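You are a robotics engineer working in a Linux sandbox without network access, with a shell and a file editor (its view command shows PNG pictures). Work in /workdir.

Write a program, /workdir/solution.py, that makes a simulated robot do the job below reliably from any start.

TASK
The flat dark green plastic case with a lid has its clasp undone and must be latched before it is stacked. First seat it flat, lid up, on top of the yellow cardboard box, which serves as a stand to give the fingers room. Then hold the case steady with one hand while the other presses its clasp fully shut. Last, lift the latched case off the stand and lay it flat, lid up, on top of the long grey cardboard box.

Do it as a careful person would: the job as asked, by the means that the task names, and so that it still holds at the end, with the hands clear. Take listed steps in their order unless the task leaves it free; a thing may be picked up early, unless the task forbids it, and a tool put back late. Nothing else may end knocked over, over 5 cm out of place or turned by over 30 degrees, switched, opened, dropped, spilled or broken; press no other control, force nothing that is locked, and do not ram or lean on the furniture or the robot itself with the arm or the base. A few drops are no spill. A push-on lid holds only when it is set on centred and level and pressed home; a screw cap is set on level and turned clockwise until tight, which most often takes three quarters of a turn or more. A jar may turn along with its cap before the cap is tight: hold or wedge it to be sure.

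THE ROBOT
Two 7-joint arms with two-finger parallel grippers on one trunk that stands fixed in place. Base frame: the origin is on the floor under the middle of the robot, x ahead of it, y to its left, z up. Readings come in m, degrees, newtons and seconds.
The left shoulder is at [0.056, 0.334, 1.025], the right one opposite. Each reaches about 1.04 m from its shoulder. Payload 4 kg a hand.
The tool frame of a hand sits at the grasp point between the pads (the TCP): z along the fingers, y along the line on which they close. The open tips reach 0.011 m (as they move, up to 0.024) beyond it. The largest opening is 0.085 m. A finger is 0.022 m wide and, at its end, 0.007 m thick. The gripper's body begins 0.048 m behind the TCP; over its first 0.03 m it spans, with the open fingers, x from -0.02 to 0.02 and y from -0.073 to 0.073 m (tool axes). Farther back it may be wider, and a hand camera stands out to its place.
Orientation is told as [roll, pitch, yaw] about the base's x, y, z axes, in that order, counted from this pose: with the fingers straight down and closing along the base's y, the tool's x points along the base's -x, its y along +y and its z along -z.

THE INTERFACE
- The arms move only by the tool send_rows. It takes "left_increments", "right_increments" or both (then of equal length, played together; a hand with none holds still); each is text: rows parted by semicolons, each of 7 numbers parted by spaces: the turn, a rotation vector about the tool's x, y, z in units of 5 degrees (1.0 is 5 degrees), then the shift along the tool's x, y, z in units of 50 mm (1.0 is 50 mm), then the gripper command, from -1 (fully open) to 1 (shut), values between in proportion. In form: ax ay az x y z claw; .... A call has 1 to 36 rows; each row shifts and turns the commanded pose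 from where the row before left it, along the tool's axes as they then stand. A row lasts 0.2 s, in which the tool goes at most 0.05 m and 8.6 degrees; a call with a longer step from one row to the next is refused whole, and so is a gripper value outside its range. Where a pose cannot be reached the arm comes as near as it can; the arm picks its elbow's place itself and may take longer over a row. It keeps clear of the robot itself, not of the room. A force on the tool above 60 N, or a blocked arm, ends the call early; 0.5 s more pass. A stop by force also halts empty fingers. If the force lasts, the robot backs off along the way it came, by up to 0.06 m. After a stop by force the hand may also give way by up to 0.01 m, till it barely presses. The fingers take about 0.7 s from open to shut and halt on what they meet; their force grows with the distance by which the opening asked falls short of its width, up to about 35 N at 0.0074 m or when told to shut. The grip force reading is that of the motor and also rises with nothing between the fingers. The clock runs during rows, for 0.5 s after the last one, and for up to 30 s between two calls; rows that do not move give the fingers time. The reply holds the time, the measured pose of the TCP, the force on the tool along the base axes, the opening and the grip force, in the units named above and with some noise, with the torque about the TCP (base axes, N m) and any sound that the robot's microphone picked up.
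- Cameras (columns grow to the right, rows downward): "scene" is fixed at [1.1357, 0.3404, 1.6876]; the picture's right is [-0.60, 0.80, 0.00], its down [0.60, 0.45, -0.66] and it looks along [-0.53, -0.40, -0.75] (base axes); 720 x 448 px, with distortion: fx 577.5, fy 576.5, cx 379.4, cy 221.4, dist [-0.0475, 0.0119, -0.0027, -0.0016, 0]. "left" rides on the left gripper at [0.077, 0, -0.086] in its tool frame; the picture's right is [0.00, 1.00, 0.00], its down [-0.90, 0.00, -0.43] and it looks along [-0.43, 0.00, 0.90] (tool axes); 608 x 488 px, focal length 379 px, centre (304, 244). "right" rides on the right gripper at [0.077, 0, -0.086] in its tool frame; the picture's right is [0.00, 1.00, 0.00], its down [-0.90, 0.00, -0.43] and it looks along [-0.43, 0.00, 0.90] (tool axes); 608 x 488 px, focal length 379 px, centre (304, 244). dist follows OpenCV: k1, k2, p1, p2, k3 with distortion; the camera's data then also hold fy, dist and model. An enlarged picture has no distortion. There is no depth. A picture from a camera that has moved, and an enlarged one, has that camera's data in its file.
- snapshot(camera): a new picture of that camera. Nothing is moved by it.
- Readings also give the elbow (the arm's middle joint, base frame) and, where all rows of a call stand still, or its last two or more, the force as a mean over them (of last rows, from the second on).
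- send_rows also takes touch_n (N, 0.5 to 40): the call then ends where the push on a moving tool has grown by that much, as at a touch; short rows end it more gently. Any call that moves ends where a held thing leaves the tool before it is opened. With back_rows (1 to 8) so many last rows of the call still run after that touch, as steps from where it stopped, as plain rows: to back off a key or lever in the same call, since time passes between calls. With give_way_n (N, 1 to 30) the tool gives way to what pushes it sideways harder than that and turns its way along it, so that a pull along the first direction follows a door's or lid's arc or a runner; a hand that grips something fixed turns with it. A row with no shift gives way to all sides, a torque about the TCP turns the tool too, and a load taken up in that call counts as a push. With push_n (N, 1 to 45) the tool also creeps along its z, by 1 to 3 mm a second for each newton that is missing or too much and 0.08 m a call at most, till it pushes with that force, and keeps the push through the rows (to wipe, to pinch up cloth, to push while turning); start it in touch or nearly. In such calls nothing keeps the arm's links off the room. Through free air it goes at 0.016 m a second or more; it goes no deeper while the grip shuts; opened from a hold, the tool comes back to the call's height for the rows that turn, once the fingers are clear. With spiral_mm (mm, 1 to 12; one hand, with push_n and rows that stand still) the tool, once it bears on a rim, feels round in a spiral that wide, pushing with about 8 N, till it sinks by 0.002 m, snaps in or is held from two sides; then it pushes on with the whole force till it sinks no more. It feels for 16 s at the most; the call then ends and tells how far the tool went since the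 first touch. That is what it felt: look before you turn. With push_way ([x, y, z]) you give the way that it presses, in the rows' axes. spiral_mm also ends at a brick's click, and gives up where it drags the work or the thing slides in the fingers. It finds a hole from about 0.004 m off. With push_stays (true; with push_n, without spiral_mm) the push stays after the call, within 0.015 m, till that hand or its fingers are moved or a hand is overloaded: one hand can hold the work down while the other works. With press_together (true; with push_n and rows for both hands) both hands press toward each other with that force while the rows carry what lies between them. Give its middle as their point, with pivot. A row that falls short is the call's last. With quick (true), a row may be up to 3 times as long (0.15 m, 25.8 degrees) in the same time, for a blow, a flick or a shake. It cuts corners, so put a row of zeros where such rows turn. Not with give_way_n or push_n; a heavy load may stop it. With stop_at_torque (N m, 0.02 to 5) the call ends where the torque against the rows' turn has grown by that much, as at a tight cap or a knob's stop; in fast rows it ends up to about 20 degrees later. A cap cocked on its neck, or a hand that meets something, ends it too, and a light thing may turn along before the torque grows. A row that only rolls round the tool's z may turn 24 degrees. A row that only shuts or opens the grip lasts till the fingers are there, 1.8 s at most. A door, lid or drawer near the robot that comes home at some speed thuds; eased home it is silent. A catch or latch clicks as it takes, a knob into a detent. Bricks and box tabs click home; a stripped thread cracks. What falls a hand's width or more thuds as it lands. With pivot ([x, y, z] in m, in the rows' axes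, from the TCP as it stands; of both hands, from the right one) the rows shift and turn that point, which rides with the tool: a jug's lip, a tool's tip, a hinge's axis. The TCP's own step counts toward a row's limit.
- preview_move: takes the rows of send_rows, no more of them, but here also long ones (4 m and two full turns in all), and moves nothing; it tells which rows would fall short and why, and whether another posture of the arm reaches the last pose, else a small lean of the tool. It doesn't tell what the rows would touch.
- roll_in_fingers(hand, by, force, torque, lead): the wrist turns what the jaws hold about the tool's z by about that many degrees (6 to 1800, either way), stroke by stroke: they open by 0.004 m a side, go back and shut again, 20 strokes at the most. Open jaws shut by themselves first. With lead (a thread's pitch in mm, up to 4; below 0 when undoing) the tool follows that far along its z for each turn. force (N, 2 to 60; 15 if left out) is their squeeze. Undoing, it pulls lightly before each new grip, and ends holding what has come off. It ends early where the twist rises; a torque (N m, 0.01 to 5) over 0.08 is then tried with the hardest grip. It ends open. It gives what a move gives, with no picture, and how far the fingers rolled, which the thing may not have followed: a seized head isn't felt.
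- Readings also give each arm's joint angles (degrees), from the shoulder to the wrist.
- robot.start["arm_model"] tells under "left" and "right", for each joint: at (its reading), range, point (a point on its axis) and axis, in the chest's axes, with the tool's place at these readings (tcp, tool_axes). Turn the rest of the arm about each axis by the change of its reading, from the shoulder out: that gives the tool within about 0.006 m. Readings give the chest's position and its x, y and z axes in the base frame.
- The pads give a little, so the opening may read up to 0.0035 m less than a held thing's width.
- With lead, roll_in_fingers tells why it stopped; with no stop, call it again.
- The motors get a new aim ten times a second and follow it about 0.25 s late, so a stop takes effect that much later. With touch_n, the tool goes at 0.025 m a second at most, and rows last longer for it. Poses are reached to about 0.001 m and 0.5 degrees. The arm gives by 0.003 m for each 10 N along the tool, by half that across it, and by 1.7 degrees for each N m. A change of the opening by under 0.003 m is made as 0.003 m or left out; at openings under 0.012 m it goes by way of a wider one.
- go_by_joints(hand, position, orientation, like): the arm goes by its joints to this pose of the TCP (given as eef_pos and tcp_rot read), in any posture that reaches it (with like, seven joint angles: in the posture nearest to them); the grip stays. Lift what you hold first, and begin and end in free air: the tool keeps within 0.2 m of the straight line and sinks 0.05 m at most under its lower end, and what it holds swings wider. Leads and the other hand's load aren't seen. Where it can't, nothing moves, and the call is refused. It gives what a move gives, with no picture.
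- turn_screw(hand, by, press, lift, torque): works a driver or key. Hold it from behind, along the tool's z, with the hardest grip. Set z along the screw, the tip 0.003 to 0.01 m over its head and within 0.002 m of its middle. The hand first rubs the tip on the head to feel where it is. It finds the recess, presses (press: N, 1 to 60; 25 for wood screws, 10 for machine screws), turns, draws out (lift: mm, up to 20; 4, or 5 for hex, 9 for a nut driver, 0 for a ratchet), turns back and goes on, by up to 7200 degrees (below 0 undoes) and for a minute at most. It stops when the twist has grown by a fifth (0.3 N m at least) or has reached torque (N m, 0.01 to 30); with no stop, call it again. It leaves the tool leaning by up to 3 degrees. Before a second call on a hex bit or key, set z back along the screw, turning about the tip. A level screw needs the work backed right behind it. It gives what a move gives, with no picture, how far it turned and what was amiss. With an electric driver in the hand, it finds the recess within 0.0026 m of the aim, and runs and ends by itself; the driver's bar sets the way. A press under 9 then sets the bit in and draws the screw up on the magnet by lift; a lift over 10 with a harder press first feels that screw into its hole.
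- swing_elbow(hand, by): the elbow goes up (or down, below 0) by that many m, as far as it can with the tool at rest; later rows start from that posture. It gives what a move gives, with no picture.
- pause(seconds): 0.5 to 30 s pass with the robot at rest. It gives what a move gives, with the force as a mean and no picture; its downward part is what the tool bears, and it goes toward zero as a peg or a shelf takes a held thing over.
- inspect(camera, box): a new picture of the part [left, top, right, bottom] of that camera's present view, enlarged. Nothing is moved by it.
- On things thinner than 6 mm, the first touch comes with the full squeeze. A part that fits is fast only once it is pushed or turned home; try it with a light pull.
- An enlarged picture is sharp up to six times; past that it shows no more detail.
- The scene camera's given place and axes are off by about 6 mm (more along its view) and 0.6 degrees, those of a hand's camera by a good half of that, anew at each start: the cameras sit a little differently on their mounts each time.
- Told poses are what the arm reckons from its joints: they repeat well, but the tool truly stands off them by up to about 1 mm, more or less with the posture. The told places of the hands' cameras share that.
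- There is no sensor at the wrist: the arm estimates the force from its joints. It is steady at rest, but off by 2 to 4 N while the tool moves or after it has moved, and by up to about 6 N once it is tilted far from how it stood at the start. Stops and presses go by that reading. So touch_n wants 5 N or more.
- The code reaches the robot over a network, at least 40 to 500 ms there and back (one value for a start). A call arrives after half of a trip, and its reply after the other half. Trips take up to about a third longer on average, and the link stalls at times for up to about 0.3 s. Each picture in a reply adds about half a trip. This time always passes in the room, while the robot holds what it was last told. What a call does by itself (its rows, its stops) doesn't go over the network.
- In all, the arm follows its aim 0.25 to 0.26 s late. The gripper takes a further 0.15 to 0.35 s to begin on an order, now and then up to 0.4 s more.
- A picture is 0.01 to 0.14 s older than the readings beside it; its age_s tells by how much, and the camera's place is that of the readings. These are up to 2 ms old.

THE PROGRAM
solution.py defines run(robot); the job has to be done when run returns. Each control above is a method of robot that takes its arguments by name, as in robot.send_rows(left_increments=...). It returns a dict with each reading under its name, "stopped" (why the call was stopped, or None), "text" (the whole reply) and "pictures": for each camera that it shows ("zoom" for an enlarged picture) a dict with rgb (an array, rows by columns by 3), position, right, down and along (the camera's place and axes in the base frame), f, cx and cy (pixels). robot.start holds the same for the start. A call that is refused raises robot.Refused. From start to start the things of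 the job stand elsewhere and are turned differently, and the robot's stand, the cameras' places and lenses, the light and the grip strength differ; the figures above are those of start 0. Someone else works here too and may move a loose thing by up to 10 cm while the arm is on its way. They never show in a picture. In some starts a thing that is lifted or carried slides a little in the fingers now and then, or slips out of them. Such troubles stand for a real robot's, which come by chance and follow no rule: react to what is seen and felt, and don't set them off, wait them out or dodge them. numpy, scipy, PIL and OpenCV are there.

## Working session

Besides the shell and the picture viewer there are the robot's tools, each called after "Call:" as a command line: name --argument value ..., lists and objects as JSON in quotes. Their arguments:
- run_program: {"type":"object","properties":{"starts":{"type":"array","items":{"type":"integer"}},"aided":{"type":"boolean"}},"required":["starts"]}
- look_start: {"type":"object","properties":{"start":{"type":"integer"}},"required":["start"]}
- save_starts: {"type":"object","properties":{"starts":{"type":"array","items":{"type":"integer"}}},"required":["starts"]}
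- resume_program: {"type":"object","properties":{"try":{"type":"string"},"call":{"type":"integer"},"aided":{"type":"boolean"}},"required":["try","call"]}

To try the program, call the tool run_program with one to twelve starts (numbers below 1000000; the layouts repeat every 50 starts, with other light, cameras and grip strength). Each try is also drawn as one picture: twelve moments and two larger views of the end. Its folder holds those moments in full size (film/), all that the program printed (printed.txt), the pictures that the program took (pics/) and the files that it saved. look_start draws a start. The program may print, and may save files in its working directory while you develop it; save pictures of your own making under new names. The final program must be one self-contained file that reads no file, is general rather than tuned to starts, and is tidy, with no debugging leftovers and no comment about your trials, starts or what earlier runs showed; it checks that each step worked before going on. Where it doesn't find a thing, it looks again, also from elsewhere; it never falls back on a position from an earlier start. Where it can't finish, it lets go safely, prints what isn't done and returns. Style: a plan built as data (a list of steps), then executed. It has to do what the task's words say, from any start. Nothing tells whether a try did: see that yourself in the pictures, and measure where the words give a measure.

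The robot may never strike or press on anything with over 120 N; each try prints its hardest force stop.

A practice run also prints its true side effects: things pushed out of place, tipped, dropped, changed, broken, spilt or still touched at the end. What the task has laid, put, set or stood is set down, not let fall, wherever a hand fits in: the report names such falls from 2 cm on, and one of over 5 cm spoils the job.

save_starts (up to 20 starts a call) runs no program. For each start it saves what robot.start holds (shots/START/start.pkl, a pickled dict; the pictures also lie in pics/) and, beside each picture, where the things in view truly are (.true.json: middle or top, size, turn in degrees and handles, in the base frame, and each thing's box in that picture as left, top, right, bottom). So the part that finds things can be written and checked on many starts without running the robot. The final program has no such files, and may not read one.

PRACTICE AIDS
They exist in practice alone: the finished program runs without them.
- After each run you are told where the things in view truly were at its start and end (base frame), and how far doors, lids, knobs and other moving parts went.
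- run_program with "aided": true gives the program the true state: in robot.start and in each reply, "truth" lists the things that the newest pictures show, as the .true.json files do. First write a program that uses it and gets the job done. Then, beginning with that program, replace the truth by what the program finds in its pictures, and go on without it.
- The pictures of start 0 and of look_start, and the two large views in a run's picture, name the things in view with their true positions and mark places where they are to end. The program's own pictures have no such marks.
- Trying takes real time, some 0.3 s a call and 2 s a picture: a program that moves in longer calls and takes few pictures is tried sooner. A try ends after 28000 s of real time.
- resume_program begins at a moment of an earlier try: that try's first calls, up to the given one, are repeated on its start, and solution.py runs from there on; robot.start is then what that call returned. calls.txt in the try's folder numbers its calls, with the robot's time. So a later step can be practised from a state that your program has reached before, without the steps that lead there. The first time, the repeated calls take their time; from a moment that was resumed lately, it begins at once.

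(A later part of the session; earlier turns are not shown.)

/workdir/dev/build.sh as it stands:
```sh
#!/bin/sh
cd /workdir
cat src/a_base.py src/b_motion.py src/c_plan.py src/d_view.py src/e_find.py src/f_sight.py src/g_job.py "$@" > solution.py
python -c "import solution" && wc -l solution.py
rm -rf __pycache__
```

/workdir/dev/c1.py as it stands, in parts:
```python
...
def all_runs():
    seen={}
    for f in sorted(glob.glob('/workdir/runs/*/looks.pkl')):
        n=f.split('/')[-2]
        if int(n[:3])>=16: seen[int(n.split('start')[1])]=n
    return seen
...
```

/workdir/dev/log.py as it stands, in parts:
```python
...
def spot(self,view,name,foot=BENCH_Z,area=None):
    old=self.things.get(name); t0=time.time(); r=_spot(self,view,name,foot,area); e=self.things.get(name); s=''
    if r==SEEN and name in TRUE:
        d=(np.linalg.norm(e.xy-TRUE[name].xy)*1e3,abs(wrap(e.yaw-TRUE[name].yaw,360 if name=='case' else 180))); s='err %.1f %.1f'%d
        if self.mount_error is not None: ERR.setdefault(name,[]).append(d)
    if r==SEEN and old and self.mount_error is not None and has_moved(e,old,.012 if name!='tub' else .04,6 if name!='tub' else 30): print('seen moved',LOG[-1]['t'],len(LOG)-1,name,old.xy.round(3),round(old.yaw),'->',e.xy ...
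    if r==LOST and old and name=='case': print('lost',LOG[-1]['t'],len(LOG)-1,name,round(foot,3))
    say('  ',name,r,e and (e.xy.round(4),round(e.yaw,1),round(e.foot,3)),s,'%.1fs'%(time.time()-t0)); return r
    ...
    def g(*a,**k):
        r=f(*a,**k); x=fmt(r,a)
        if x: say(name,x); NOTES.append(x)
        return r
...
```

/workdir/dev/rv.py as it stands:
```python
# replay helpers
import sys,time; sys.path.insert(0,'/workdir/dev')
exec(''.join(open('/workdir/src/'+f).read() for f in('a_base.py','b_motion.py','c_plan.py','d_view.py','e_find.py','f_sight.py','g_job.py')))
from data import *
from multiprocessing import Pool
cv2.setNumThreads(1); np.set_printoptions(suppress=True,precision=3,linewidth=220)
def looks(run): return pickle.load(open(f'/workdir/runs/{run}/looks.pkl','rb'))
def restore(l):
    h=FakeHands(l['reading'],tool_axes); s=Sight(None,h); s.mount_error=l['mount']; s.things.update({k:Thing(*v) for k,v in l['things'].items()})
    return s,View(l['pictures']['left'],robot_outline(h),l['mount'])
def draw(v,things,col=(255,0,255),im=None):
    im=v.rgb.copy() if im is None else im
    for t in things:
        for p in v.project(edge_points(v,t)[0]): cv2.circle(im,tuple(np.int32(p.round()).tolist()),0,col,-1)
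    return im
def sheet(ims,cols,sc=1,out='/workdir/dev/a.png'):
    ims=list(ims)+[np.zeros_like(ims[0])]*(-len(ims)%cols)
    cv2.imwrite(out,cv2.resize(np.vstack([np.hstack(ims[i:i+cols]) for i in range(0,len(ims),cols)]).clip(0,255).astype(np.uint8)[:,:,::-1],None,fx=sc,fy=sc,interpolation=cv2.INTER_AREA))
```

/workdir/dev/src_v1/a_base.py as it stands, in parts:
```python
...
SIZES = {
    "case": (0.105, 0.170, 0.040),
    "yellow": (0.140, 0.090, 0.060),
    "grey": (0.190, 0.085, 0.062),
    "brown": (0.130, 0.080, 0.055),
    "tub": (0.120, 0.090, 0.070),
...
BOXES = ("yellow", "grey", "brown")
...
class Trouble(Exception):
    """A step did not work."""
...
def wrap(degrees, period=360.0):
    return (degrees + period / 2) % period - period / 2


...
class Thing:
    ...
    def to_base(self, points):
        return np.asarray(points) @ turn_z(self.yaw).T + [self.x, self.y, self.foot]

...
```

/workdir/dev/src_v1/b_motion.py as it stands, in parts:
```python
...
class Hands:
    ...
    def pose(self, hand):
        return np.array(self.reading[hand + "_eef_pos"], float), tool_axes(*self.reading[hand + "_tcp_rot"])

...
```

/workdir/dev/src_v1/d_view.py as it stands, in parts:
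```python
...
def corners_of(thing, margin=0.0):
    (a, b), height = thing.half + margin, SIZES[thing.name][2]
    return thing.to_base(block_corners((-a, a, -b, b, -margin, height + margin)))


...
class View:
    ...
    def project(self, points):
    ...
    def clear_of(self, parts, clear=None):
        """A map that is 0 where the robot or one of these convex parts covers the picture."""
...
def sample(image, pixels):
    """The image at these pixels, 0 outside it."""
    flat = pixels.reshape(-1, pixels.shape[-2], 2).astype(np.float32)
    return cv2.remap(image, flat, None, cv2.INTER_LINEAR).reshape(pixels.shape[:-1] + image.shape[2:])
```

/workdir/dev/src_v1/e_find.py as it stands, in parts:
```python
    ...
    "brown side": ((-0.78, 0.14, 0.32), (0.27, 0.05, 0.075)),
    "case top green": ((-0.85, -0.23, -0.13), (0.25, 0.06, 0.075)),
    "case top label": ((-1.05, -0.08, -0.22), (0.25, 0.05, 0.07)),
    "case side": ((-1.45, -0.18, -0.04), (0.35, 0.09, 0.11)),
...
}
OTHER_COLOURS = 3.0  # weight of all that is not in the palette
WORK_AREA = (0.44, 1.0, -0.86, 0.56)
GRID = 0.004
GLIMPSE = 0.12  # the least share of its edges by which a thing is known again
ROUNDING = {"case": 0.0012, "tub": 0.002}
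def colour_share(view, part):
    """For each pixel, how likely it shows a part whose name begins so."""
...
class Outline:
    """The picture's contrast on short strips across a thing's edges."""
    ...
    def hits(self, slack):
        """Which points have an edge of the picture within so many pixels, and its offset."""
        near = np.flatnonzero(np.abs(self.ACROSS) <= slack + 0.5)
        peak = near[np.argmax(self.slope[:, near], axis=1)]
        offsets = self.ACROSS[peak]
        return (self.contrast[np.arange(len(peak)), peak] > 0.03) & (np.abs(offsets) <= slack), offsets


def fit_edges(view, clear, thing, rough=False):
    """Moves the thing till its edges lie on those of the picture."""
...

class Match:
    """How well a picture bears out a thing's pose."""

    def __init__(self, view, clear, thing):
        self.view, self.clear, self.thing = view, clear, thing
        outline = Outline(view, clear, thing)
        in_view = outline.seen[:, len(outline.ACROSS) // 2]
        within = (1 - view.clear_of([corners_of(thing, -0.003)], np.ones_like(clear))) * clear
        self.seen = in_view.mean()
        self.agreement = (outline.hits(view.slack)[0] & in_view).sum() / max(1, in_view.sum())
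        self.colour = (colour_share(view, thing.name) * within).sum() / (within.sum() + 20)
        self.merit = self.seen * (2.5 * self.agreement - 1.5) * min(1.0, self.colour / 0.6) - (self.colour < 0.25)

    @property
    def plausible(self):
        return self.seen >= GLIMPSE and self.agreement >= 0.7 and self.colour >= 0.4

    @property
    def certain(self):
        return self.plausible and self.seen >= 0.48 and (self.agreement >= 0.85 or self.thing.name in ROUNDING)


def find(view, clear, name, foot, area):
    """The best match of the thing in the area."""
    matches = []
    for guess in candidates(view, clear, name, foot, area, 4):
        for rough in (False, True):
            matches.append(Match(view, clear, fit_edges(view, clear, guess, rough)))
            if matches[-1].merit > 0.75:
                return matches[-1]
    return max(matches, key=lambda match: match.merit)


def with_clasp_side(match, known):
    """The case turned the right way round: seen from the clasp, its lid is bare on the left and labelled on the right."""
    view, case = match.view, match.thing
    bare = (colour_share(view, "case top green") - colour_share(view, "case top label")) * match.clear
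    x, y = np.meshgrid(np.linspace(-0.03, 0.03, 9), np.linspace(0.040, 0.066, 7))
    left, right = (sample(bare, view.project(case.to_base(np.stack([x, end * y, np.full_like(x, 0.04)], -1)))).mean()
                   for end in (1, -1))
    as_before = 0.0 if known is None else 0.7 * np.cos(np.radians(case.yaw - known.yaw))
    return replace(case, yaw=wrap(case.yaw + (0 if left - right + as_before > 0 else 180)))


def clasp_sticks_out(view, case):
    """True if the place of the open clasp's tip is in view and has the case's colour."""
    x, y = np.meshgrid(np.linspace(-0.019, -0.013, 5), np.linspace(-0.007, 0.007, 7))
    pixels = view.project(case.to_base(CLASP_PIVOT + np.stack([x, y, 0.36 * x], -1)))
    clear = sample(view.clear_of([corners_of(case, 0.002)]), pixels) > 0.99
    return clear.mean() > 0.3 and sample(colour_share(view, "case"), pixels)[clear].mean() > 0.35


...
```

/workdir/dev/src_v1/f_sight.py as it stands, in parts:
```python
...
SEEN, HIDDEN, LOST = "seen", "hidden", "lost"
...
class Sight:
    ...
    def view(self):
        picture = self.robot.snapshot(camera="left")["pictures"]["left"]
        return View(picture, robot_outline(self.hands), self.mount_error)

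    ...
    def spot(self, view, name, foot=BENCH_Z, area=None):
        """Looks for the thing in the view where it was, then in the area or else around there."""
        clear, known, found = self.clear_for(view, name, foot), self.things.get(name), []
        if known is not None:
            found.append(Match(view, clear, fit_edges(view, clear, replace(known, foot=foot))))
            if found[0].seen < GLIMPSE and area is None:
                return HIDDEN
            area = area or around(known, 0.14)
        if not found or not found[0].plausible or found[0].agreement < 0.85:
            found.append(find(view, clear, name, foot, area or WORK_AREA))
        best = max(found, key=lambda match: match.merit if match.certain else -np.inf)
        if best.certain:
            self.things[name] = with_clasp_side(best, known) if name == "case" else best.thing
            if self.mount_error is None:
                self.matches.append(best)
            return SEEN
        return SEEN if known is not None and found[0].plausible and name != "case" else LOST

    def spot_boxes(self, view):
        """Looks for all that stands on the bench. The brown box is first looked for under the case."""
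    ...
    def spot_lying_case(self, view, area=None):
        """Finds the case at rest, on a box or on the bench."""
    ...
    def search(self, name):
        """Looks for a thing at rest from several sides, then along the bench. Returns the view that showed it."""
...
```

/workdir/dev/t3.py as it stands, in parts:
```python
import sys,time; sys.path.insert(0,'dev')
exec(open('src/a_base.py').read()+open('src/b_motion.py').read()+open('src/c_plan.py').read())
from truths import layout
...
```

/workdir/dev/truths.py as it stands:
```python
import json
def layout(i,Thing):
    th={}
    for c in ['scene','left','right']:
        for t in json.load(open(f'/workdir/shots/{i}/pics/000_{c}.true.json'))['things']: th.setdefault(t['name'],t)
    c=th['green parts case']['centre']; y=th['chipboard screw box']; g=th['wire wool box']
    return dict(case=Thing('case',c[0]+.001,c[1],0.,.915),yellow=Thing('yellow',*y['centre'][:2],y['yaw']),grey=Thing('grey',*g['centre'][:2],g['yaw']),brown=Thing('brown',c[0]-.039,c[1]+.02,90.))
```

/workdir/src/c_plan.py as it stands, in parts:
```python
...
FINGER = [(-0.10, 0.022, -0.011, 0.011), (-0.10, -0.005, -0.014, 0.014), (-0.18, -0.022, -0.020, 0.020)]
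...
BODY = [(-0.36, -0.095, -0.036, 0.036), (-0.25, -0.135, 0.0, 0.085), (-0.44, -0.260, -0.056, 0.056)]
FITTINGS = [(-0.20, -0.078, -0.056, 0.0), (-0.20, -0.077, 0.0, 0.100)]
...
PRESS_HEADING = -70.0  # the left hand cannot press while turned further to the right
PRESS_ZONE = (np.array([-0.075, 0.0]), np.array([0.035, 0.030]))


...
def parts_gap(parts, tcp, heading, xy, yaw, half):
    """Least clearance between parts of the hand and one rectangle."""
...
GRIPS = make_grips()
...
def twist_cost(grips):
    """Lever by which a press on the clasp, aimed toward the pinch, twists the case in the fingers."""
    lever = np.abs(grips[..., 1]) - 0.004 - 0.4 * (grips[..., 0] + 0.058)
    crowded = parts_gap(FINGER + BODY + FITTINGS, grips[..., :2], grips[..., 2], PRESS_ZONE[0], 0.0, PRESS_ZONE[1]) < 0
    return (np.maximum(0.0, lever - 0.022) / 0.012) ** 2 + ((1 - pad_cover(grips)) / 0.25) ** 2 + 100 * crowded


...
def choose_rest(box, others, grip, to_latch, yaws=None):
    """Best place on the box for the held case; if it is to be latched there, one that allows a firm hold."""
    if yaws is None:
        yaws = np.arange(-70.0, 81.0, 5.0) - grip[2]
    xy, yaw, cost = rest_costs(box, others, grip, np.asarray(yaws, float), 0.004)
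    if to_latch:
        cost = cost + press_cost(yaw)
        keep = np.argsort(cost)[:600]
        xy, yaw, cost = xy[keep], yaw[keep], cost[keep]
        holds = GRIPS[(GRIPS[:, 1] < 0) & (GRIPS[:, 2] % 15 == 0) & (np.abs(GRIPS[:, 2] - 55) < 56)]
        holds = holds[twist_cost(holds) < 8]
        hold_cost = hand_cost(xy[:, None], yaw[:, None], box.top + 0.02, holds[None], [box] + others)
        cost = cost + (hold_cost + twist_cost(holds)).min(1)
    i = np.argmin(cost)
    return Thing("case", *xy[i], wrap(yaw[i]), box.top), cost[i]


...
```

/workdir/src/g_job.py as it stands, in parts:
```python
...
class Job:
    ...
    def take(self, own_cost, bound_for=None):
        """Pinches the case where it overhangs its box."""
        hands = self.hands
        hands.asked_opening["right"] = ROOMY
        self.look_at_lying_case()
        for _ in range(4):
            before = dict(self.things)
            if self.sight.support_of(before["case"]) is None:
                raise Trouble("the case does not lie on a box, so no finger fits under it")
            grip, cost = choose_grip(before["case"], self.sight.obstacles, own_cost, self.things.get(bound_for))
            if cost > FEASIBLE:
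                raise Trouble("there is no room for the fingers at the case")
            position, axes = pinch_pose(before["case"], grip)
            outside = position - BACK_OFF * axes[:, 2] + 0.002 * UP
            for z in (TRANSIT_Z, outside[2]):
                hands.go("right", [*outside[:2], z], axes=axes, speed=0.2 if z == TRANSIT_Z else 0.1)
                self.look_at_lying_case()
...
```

```bash
cd /workdir && python - <<'E'
def edit(p,*pairs):
    s=open(p).read()
    for a,b in pairs:
        if isinstance(a,tuple): a=s[s.index(a[0]):s.index(a[1])]
        assert s.count(a)==1,(a,s.count(a)); s=s.replace(a,b)
    open(p,'w').write(s)
edit('src/e_find.py',
 ('"case top green": ((-0.85, -0.23, -0.13), (0.25, 0.06, 0.075))','"case top green": ((-0.85, -0.21, -0.12), (0.25, 0.06, 0.075))'),
 ('"case top label": ((-1.05, -0.08, -0.22), (0.25, 0.05, 0.07))','"case top label": ((-1.05, -0.07, -0.21), (0.25, 0.05, 0.07))'),
 ("WORK_AREA = (0.44, 1.0, -0.86, 0.56)","WORK_AREA = (0.44, 1.0, -0.75, 0.56)"),
 (("class Match:","def find("),'''def bare_end(view, clear, case):
    """A label covers the lid but for its left end, as seen from the clasp.

    1 or -1 for the end, along the case's y, that is greener than the middle; 0 if neither is.
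    """
    x, y = np.meshgrid(np.linspace(-0.025, 0.025, 9), np.linspace(-0.012, 0.012, 7))
    greenness = {}
    for end in (-1, 0, 1):
        pixels = view.project(case.to_base(np.stack([x, y + 0.054 * end, np.full_like(x, SIZES["case"][2])], -1)))
        tones = sample(view.tones, pixels)[sample(clear, pixels) > 0.99]
        greenness[end] = np.median(tones[:, 2] - tones[:, 1]) if len(tones) > 15 else np.nan
    return sum(end for end in (-1, 1) if greenness[end] - greenness[0] > 0.09)


class Match:
    """How well a picture bears out a thing's pose. The case is turned the right way round."""

    def __init__(self, view, clear, thing):
        self.view, self.clear, self.thing = view, clear, thing
        outline = Outline(view, clear, thing)
        in_view = outline.seen[:, len(outline.ACROSS) // 2]
        within = (1 - view.clear_of([corners_of(thing, -0.003)], np.ones_like(clear))) * clear
        self.seen = in_view.mean()
        self.agreement = (outline.hits(view.slack)[0] & in_view).sum() / max(1, in_view.sum())
        self.colour = (colour_share(view, thing.name) * within).sum() / (within.sum() + 20)
        if thing.name == "case":  # the lid's pattern tells more than its dull colour
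            end = bare_end(view, clear, thing)
            self.thing = replace(thing, yaw=wrap(thing.yaw + 180 * (end < 0)))
            self.colour = float(end != 0 and self.colour > 0.15)
        self.merit = self.seen * (2.5 * self.agreement - 1.5) * min(1.0, self.colour / 0.6) - (self.colour < 0.25)

    @property
    def plausible(self):
        return self.seen >= GLIMPSE and self.agreement >= 0.7 and self.colour >= 0.35

    @property
    def certain(self):
        enough = self.seen >= (0.62 if self.thing.name == "grey" else 0.48)  # much else is grey
        return self.plausible and enough and (self.agreement >= 0.85 or self.thing.name in ROUNDING)


'''),
 (("def with_clasp_side","def clasp_sticks_out"),""))
edit('src/f_sight.py',
 ('with_clasp_side(best, known) if name == "case" else best.thing','best.thing'))
edit('src/c_plan.py',
 ("PRESS_ZONE = (np.array([-0.075, 0.0]), np.array([0.035, 0.030]))\n",
  "PRESS_ZONES = [(np.array([-0.075, 0.0]), np.array([0.035, 0.030])),  # the left fingers\n               (np.array([-0.105, 0.0]), np.array([0.035, 0.075]))]  # their knuckles\nSEATING_ANEW = 8.0  # the cost of taking the case up once more to turn it\n"),
 ("""    crowded = parts_gap(FINGER + BODY + FITTINGS, grips[..., :2], grips[..., 2], PRESS_ZONE[0], 0.0, PRESS_ZONE[1]) < 0
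""","""    crowded = sum(parts_gap(FINGER + BODY + FITTINGS, grips[..., :2], grips[..., 2], middle, 0.0, half) < 0
                  for middle, half in PRESS_ZONES)
"""),
 ("holds = holds[twist_cost(holds) < 8]","holds = holds[twist_cost(holds) < SEATING_ANEW]"),
 ("cost = cost + (hold_cost + twist_cost(holds)).min(1)","cost = cost + np.minimum((hold_cost + twist_cost(holds)).min(1), SEATING_ANEW)"),
 ("(np.abs(GRIPS[:, 2] - 55) < 56)]","(np.abs(GRIPS[:, 2] - 90) < 46)]"))
E
(OMP_NUM_THREADS=1 python dev/t3.py 0 30 > /tmp/a.txt &  OMP_NUM_THREADS=1 python dev/t3.py 100 130 x > /tmp/b.txt; wait); cat /tmp/a.txt /tmp/b.txt
```

```text
  0 g(-32,-72,  15) c 86 th  15 gap 11 r0.0 | psi -40 m 33 th -25 gap 12 r0.0 | g( 36,-63,  90) c 98 th  50 gap 11 r0.0 lev 21 c0.0 | g( 36,-66,  98) c 94 th  58 gap 11 r0.1 | m 38 th -35 gap 12 r0.0 w0.9
  1 g(-32,-72,  15) c 86 th  15 gap 11 r0.0 | psi -45 m 37 th -30 gap 11 r0.0 | g( 36,-63,  82) c 95 th  38 gap 10 r0.0 lev 21 c0.1 | g(-36,-66,  82) c 94 th  38 gap 11 r0.0 | m 38 th  20 gap 12 r0.0 w0.9
  2 g(-32,-72,  15) c 86 th  15 gap 11 r0.0 | psi -50 m 38 th -35 gap 13 r0.0 | g( 36,-66,  98) c 94 th  48 gap 11 r0.0 lev 24 c0.1 | g( 32,-66, 105) c 96 th  55 gap 10 r0.0 | m 39 th -35 gap 11 r0.1 w0.9
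  3 g(-32,-72,  15) c 86 th  15 gap 11 r0.0 | psi -45 m 33 th -30 gap 10 r0.0 | g( 32,-63,  90) c100 th  45 gap 12 r0.0 lev 23 c0.0 | g( 32,-63,  82) c100 th  38 gap 12 r0.1 | m 35 th  55 gap 10 r0.0 w0.9
  4 g(-32,-72,   8) c 84 th   8 gap 10 r0.0 | psi -32 m 33 th -25 gap 13 r0.0 | g( 36,-63,  82) c 95 th  50 gap 12 r0.0 lev 21 c0.0 | g( 36,-66,  98) c 94 th  65 gap 10 r0.4 | m 35 th -40 gap 12 r0.2 w1.1
  5 g(-28,-75,  45) c 79 th  45 gap  7 r0.0 | psi -85 m 30 th -40 gap 22 r0.2 | g( 32,-66,  75) c 95 th -10 gap 11 r0.0 lev 26 c0.1 | g(-36,-66,  52) c 90 th -32 gap 12 r0.0 | m 34 th  60 gap 11 r0.2 w2.3
  6 g(-32,-72,  15) c 86 th  15 gap 11 r0.0 | psi -45 m 34 th -30 gap 11 r0.0 | g( 36,-60,  90) c 98 th  45 gap 11 r0.1 lev 18 c0.0 | g( 16,-69,  98) c 90 th  52 gap 12 r0.0 | m 34 th  30 gap 14 r0.0 w0.9
  7 g(-32,-72,   0) c 83 th   0 gap  7 r0.0 | psi -35 m 33 th -35 gap 13 r0.0 | g( 32,-66,  75) c 95 th  40 gap 11 r0.0 lev 26 c0.1 | g( -8,-69,  90) c 90 th  55 gap 12 r0.0 | m 35 th  45 gap 12 r0.0 w2.1
  8 g(-32,-72,  15) c 86 th  15 gap 11 r0.0 | psi -50 m 37 th -35 gap 10 r0.0 | g( 32,-66, 105) c 96 th  55 gap 13 r0.0 lev 26 c0.1 | g( 28,-66, 105) c 96 th  55 gap 12 r0.0 | m 34 th -30 gap 10 r0.0 w0.9
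  9 g(-32,-72,  15) c 86 th  15 gap 11 r0.0 | psi -35 m 37 th -20 gap 12 r0.0 | g( 32,-66,  75) c 95 th  40 gap 11 r0.0 lev 26 c0.2 | g(-36,-66,  90) c 94 th  55 gap 12 r0.0 | m 38 th  35 gap 10 r0.0 w0.9
 10 g(-32,-72,  15) c 86 th  15 gap 11 r0.0 | psi -30 m 33 th -15 gap 11 r0.0 | g( 36,-66,  75) c 88 th  45 gap 11 r0.0 lev 24 c0.3 | g( 36,-66,  75) c 88 th  45 gap 11 r0.0 | m 39 th  50 gap 10 r0.0 w0.9
 11 g(-28,-75,  45) c 79 th  45 gap  7 r0.0 | psi -85 m 33 th -40 gap 20 r0.2 | g( 36,-69, 135) c 86 th  50 gap 11 r0.0 lev 27 c0.5 | g(-32,-66,  68) c 96 th -18 gap 10 r0.0 | m 39 th  35 gap 12 r0.0 w2.3
 12 g(-32,-72,  15) c 86 th  15 gap 11 r0.0 | psi -35 m 34 th -20 gap 11 r0.0 | g( 36,-63,  90) c 98 th  55 gap 11 r0.0 lev 21 c0.0 | g( 36,-63,  90) c 98 th  55 gap 11 r0.0 | m 35 th -45 gap 12 r0.4 w0.9
 13 g(-32,-72,  15) c 86 th  15 gap 11 r0.0 | psi -40 m 34 th -25 gap 15 r0.0 | g( 36,-63,  90) c 98 th  50 gap 11 r0.0 lev 21 c0.0 | g(-32,-66,  90) c 96 th  50 gap 11 r0.0 | m 34 th -30 gap 12 r0.0 w0.9
 14 g(-32,-72,   8) c 84 th   8 gap 10 r0.0 | psi -48 m 33 th -40 gap 11 r0.2 | g( 36,-60,  90) c 98 th  42 gap 12 r0.2 lev 18 c0.1 | g( 24,-66,  98) c 96 th  50 gap 12 r0.0 | m 34 th  40 gap 12 r0.0 w1.2
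 15 g(-32,-72,  22) c 86 th  22 gap  8 r0.0 | psi -62 m 29 th -40 gap 26 r0.2 | g( 32,-66,  75) c 95 th  12 gap  8 r0.2 lev 26 c0.6 | g(-32,-66,  68) c 96 th   5 gap 22 r0.0 | m 34 th  55 gap 11 r0.0 w1.1
 16 g(-32,-72,  22) c 86 th  22 gap  8 r0.0 | psi -62 m 34 th -40 gap 15 r0.2 | g( 32,-69, 120) c 90 th  58 gap 10 r0.1 lev 29 c0.6 | g(-36,-66,  45) c 90 th -18 gap 16 r0.0 | m 38 th  55 gap 11 r0.0 w1.1
 17 g(-28,-75,  45) c 79 th  45 gap  7 r0.0 | psi -75 m 33 th -30 gap 18 r0.1 | g( 36,-66,  90) c 94 th  15 gap 12 r0.0 lev 24 c0.1 | g(-28,-69,  68) c 91 th  -8 gap 10 r0.0 | m 34 th  40 gap 10 r0.0 w2.3
 18 g(-32,-72,  15) c 86 th  15 gap 11 r0.0 | psi -50 m 38 th -35 gap 12 r0.0 | g( 36,-66,  98) c 94 th  48 gap 12 r0.0 lev 24 c0.1 | g( 28,-66, 105) c 96 th  55 gap 11 r0.0 | m 35 th -35 gap 11 r0.0 w0.9
 19 g(-32,-72,  15) c 86 th  15 gap 11 r0.0 | psi -35 m 37 th -20 gap 14 r0.0 | g( 32,-66,  75) c 95 th  40 gap 10 r0.0 lev 26 c0.2 | g(-36,-66,  82) c 94 th  48 gap 12 r0.0 | m 38 th  30 gap 11 r0.0 w0.9
 20 g(-32,-72,  22) c 86 th  22 gap  8 r0.0 | psi -68 m 38 th -45 gap 14 r0.4 | g( 32,-75,  60) c 71 th  -8 gap 11 r0.0 lev 35 c2.5
  R g(-32,-66,  68) c 96 th   0 gap 10 r0.0 | psi -88 m 33 th -20 gap 10 r0.0 | g( 32,-66,  90) c 96 th   2 gap  9 r0.1 lev 26 c0.3 | g(-36,-66,  52) c 90 th -35 gap 10 r0.0 | m 34 th  60 gap 10 r0.2 w1.1
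 21 g(-32,-72,  15) c 86 th  15 gap 11 r0.0 | psi -45 m 33 th -30 gap 14 r0.0 | g( 32,-63,  90) c100 th  45 gap 11 r0.0 lev 23 c0.0 | g( 16,-66, 105) c 96 th  60 gap 12 r0.2 | m 35 th   0 gap 11 r0.0 w0.9
 22 g(-32,-72,  15) c 86 th  15 gap 11 r0.0 | psi -35 m 33 th -20 gap 10 r0.0 | g( 32,-63,  90) c100 th  55 gap 13 r0.0 lev 23 c0.0 | g( 20,-66,  90) c 96 th  55 gap 10 r0.0 | m 34 th  25 gap 10 r0.0 w0.9
 23 g(-32,-72,  22) c 86 th  22 gap  8 r0.0 | psi -68 m 30 th -45 gap 25 r0.4 | g( 32,-69, 112) c 91 th  45 gap 11 r0.0 lev 29 c0.5 | g(-36,-66,  52) c 90 th -15 gap 15 r0.0 | m 34 th  55 gap 10 r0.0 w1.3
 24 g(-28,-75,  45) c 79 th  45 gap  7 r0.0 | psi -85 m 29 th -40 gap 12 r0.2 | g( 36,-66,  75) c 88 th -10 gap  8 r0.0 lev 24 c0.6 | g(-36,-69,  82) c 89 th  -2 gap 10 r0.0 | m 35 th -35 gap 11 r0.0 w2.3
 25 g(-32,-72,  15) c 86 th  15 gap 11 r0.0 | psi -45 m 37 th -30 gap 11 r0.0 | g( 36,-66,  90) c 94 th  45 gap 11 r0.0 lev 24 c0.1 | g( 36,-66,  98) c 94 th  52 gap 10 r0.0 | m 38 th  20 gap 11 r0.0 w0.9
 26 g(-32,-72,  15) c 86 th  15 gap 11 r0.0 | psi -50 m 33 th -35 gap 17 r0.0 | g( 32,-66, 105) c 96 th  55 gap  9 r0.0 lev 26 c0.3 | g( 32,-66, 105) c 96 th  55 gap  9 r0.0 | m 39 th  40 gap 12 r0.0 w0.9
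 27 g(-32,-72,  15) c 86 th  15 gap 11 r0.0 | psi -50 m 33 th -35 gap 12 r0.0 | g( 36,-63,  90) c 98 th  40 gap 11 r0.0 lev 21 c0.0 | g( 36,-63,  90) c 98 th  40 gap 11 r0.0 | m 34 th  30 gap 11 r0.0 w0.9
 28 g(-32,-72,  15) c 86 th  15 gap 11 r0.0 | psi -55 m 33 th -40 gap 22 r0.2 | g( 36,-66,  90) c 94 th  35 gap 12 r0.0 lev 24 c0.1 | g( 16,-66,  98) c 96 th  42 gap 11 r0.0 | m 35 th  45 gap 11 r0.0 w0.9
 29 g(-32,-72,  15) c 86 th  15 gap 11 r0.0 | psi -60 m 33 th -45 gap 20 r0.4 | g( 36,-66, 105) c 92 th  45 gap  9 r0.1 lev 24 c0.4 | g(-36,-66,  60) c 91 th   0 gap 19 r0.0 | m 38 th -30 gap 12 r0.0 w1.0
```

```bash
cd /workdir && cat > dev/ed.py <<'E'
def edit(p,*pairs):
    s=open(p).read()
    for a,b in pairs:
        if isinstance(a,tuple): a=s[s.index(a[0]):s.index(a[1])]
        assert s.count(a)==1,(a,s.count(a)); s=s.replace(a,b)
    open(p,'w').write(s)
E
grep -n "bare_end\|with_clasp_side\|PRESS_ZONE" src/*.py; cat > dev/c4.py <<'E'
exec(open('dev/rv.py').read())
from truths import layout
from c1 import all_runs
import re
def one(item):
    st,run=item; L=looks(run); T=layout(st%50,Thing); out=[]
    txt=open(f'runs/{run}/log.txt').read().split('view ')[1:]
    for i,l in enumerate(L):
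        if st==7305 and 0<i<13: continue
        s,v=restore(l); m=re.search(r'case seen \(array\(\[(.*?), *(.*?)\]\), np.float64\((.*?)\), (?:np.float64\()?([\d.]+)',txt[i])
        if i==0:
            ok=s.spot_lying_case(v); r=s.spot_boxes(v)
            out.append(('first',st,ok,ok and round(np.linalg.norm(s.things['case'].xy-T['case'].xy)*1e3,1),ok and round(s.things['case'].yaw),{k:round(np.linalg.norm(s.things[k].xy-T[k].xy)*1e3) if k in s.things else None for k in BOXES}))
        elif i==1:
            s.things.clear(); ok=s.spot_lying_case(v); r=s.spot_boxes(v)
            out.append(('second',st,ok,{k:round(np.linalg.norm(s.things[k].xy-T[k].xy)*1e3) if k in s.things else None for k in ('yellow','grey')},'tub' in s.things))
        elif m:
            x,y,yaw,foot=map(float,m.groups()); r=s.spot(v,'case',foot); c=s.things['case']
            if r!=SEEN or np.hypot(c.x-x,c.y-y)>.002 or abs(wrap(c.yaw-yaw))>2: out.append(('diff',st,i,r,c,(x,y,yaw)))
            else: out.append(('same',))
    return out
if __name__=='__main__':
    R=sum(Pool(2).map(one,all_runs().items()),[])
    print(sum(r[0]=='same' for r in R),'same')
    for r in R:
        if r[0]=='diff' or r[0]=='first' and (not r[2] or r[3]>8 or abs(r[4])>2 or any(v is None and k=='yellow' or v and v>20 for k,v in r[5].items())) or r[0]=='second' and (r[2] or r[3]['grey'] is None or not r[4] or any(v and v>20 for v in r[3].values())): print(r)
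E
OMP_NUM_THREADS=1 timeout 560 python dev/c4.py
```

```text
src/c_plan.py:13:PRESS_ZONES = [(np.array([-0.075, 0.0]), np.array([0.035, 0.030])),  # the left fingers
src/c_plan.py:95:                  for middle, half in PRESS_ZONES)
src/e_find.py:139:def bare_end(view, clear, case):
src/e_find.py:165:            end = bare_end(view, clear, thing)
1204 same
('second', 115, False, {'yellow': None, 'grey': None}, True)
('diff', 116, 9, 'seen', Thing(name='case', x=np.float64(0.664439400911079), y=np.float64(0.2163884981971364), yaw=np.float64(3.8000000000000114), foot=0.985), (0.6653, 0.2062, 2.4))
('second', 124, True, {'yellow': None, 'grey': 3}, True)
('diff', 100, 28, 'lost', Thing(name='case', x=np.float64(0.8169757574909241), y=np.float64(-0.39563601900891465), yaw=np.float64(-132.60418890929418), foot=np.float64(0.9836)), (0.8111, -0.3907, -133.2))
('diff', 100, 29, 'seen', Thing(name='case', x=np.float64(0.814484580934557), y=np.float64(-0.3947302113528496), yaw=np.float64(-130.0), foot=0.984), (0.8134, -0.3948, -126.9))
('first', 127, True, np.float64(7.3), 0, {'yellow': 14, 'grey': 25, 'brown': 6})
('first', 128, True, np.float64(10.4), 0, {'yellow': 11, 'grey': 13, 'brown': 11})
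('second', 103, True, {'yellow': None, 'grey': 1}, True)
('diff', 105, 34, 'seen', Thing(name='case', x=np.float64(0.6756190369499397), y=np.float64(-0.11351266047769598), yaw=np.float64(-86.39999999999999), foot=0.921), (0.6747, -0.0985, -86.9))
('second', 106, True, {'yellow': None, 'grey': 6}, True)
('first', 108, True, np.float64(6.2), 0, {'yellow': 8, 'grey': 8, 'brown': 48})
('first', 70011, True, np.float64(8.3), 0, {'yellow': 11, 'grey': 18, 'brown': 8})
('second', 70011, True, {'yellow': None, 'grey': 7}, True)
('second', 1265, False, {'yellow': None, 'grey': None}, True)
('second', 340017, False, {'yellow': None, 'grey': None}, True)
('diff', 55523, 29, 'seen', Thing(name='case', x=np.float64(0.752378517807019), y=np.float64(-0.280888477904847), yaw=np.float64(4.800000000000011), foot=0.985), (0.7525, -0.2788, 3.4))
('second', 88811, True, {'yellow': None, 'grey': 4}, True)
('second', 9920, True, {'yellow': None, 'grey': 5}, True)
```

```bash
cd /workdir && cat > dev/c5.py <<'E'
exec(open('dev/rv.py').read())
from c1 import all_runs
A=all_runs(); ims=[]
for st in (124,103,106,70011,88811,9920):
    s,v=restore(looks(A[st])[1]); s.things.clear(); s.spot_lying_case(v); m=s.matches[-1]
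    print(st,m.thing,m.seen,m.agreement,m.merit); ims.append(draw(v,[m.thing],(255,0,255)))
s,v=restore(looks(A[108])[0]); s.spot_lying_case(v); s.spot_boxes(v); m=s.matches[-1]; print(m.thing,m.seen,m.agreement,m.colour,m.merit)
sheet(ims,3,.8)
E
python dev/c5.py
```

```text
124 Thing(name='case', x=np.float64(0.9376000000000007), y=np.float64(-0.6819999999999998), yaw=np.float64(28.599999999999994), foot=0.915) 1.0 0.75 0.375
103 Thing(name='case', x=np.float64(0.9384000000000006), y=np.float64(-0.6819999999999998), yaw=np.float64(29.599999999999994), foot=0.915) 1.0 0.71 0.2749999999999999
106 Thing(name='case', x=np.float64(0.9248000000000006), y=np.float64(-0.6508999999999999), yaw=np.float64(29.0), foot=0.915) 1.0 0.775 0.4375
70011 Thing(name='case', x=np.float64(0.9512000000000007), y=np.float64(-0.6988999999999999), yaw=np.float64(29.0), foot=0.915) 1.0 0.755 0.38749999999999996
88811 Thing(name='case', x=np.float64(0.9379000000000006), y=np.float64(-0.6834999999999998), yaw=np.float64(29.0), foot=0.915) 1.0 0.77 0.42500000000000004
9920 Thing(name='case', x=np.float64(0.9505000000000007), y=np.float64(-0.7053999999999999), yaw=np.float64(29.599999999999994), foot=0.86) 1.0 0.805 0.5125000000000002
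Thing(name='brown', x=np.float64(0.6607000000000004), y=np.float64(0.2723000000000011), yaw=np.float64(-0.6000000000000005), foot=0.86) 0.711864406779661 0.8571428571428571 0.6096012 0.45762711864406774
```

View /workdir/dev/a.png

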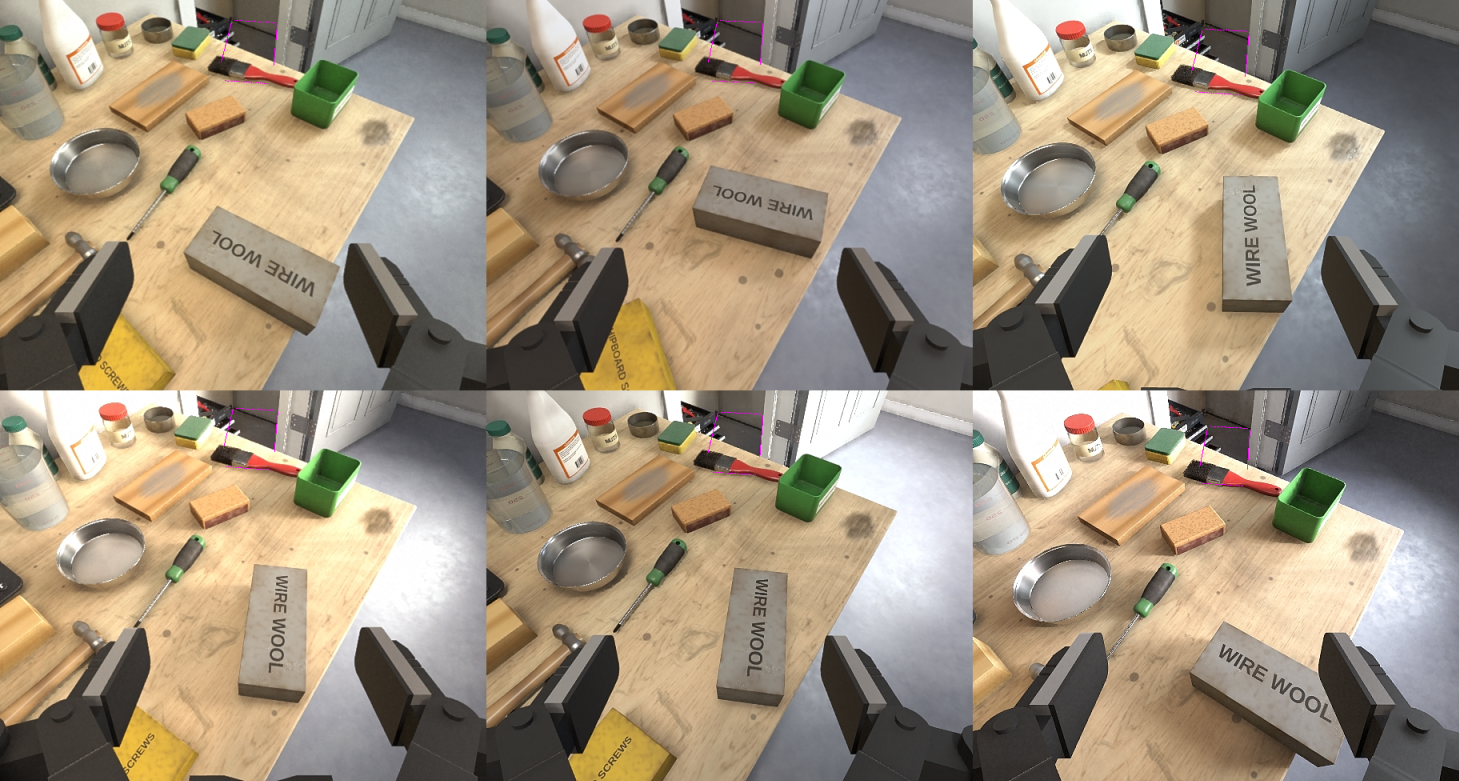

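```bash
cd /workdir && cat > dev/c6.py <<'E'
exec(open('dev/rv.py').read())
from c1 import all_runs
def one(item):
    st,run=item; L=looks(run); out=[]
    for i,l in enumerate(L):
        if st==7305 and 0<i<13 or i<2: continue
        s,v=restore(l); c=s.things.get('case')
        if c is None: continue
        m=Match(v,v.clear,fit_edges(v,v.clear,c))
        if m.seen<.48 or m.agreement<.7: continue
        x,y=np.meshgrid(np.linspace(-.025,.025,9),np.linspace(-.012,.012,7)); g=[]
        for end in(1,0,-1):
            px=v.project(m.thing.to_base(np.stack([x,y+.054*end,np.full_like(x,.04)],-1))); t=sample(v.tones,px)[sample(v.clear,px)>.99]
            g.append(np.median(t,0) if len(t)>15 else np.full(3,np.nan))
        out.append([*(g[0]-g[1]),*(g[2]-g[1])])
    return out
if __name__=='__main__':
    a=np.array(sum(Pool(2).map(one,all_runs().items()),[])); print(len(a),np.isnan(a).sum(0)); print(np.nanquantile(a,[0,.003,.01,.5,.99,.997,1],axis=0))
E
OMP_NUM_THREADS=1 timeout 560 python dev/c6.py
```

```text
1243 [  3   3   3 122 122 122]
[[ 0.022 -0.21   0.068 -0.123 -0.071 -0.052]
 [ 0.026 -0.208  0.071 -0.101 -0.034 -0.039]
 [ 0.053 -0.201  0.073 -0.086 -0.024 -0.033]
 [ 0.218 -0.156  0.101  0.014 -0.007 -0.006]
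 [ 0.342 -0.119  0.133  0.14   0.005  0.018]
 [ 0.367 -0.116  0.14   0.162  0.009  0.03 ]
 [ 0.387 -0.114  0.145  0.174  0.012  0.067]]
```

```bash
cd /workdir && python - <<'E'
import sys; sys.path.insert(0,'dev')
from ed import edit
edit('src/e_find.py',
 (("def bare_end(","class Match:"),'''def bare_end(view, clear, case):
    """A label covers the lid but for its left end, as seen from the clasp.

    1 or -1 for the end, along the case's y, that differs so from the middle; 0 if neither does.
    """
    x, y = np.meshgrid(np.linspace(-0.025, 0.025, 9), np.linspace(-0.012, 0.012, 7))
    patches = {}
    for end in (-1, 0, 1):
        pixels = view.project(case.to_base(np.stack([x, y + 0.054 * end, np.full_like(x, SIZES["case"][2])], -1)))
        tones = sample(view.tones, pixels)[sample(clear, pixels) > 0.99]
        patches[end] = np.median(tones, axis=0) if len(tones) > 15 else np.nan
    contrast, spread = BARE_LID
    return sum(end for end in (-1, 1) if (np.abs(patches[end] - patches[0] - np.array(contrast)) < spread).all())


'''),
 ("OTHER_COLOURS = 3.0","BARE_LID = ((0.20, -0.16, 0.10), (0.40, 0.085, 0.08))  # the same against the lid's label\nOTHER_COLOURS = 3.0"))
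edit('src/g_job.py',
 ('''                raise Trouble("the case does not lie on a box, so no finger fits under it")''',
  '''                del self.things["case"]  # it is to be looked for afresh
                raise Trouble("the case does not lie on a box, so no finger fits under it")'''))
E
OMP_NUM_THREADS=1 timeout 560 python dev/c4.py
```

```text
1207 same
('second', 115, False, {'yellow': None, 'grey': None}, True)
('first', 127, True, np.float64(7.3), 0, {'yellow': 14, 'grey': 25, 'brown': 6})
('first', 128, True, np.float64(10.4), 0, {'yellow': 11, 'grey': 13, 'brown': 11})
('diff', 105, 34, 'seen', Thing(name='case', x=np.float64(0.6756190369499397), y=np.float64(-0.11351266047769598), yaw=np.float64(-86.39999999999999), foot=0.921), (0.6747, -0.0985, -86.9))
('first', 108, True, np.float64(6.2), 0, {'yellow': 8, 'grey': 8, 'brown': 48})
('first', 70011, True, np.float64(8.3), 0, {'yellow': 11, 'grey': 18, 'brown': 8})
('second', 1265, False, {'yellow': None, 'grey': None}, True)
('second', 340017, False, {'yellow': None, 'grey': None}, True)
('diff', 55523, 29, 'seen', Thing(name='case', x=np.float64(0.752378517807019), y=np.float64(-0.280888477904847), yaw=np.float64(4.800000000000011), foot=0.985), (0.7525, -0.2788, 3.4))
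```

```bash
cd /workdir && dev/build.sh dev/log.py
```

```text
1251 solution.py
```

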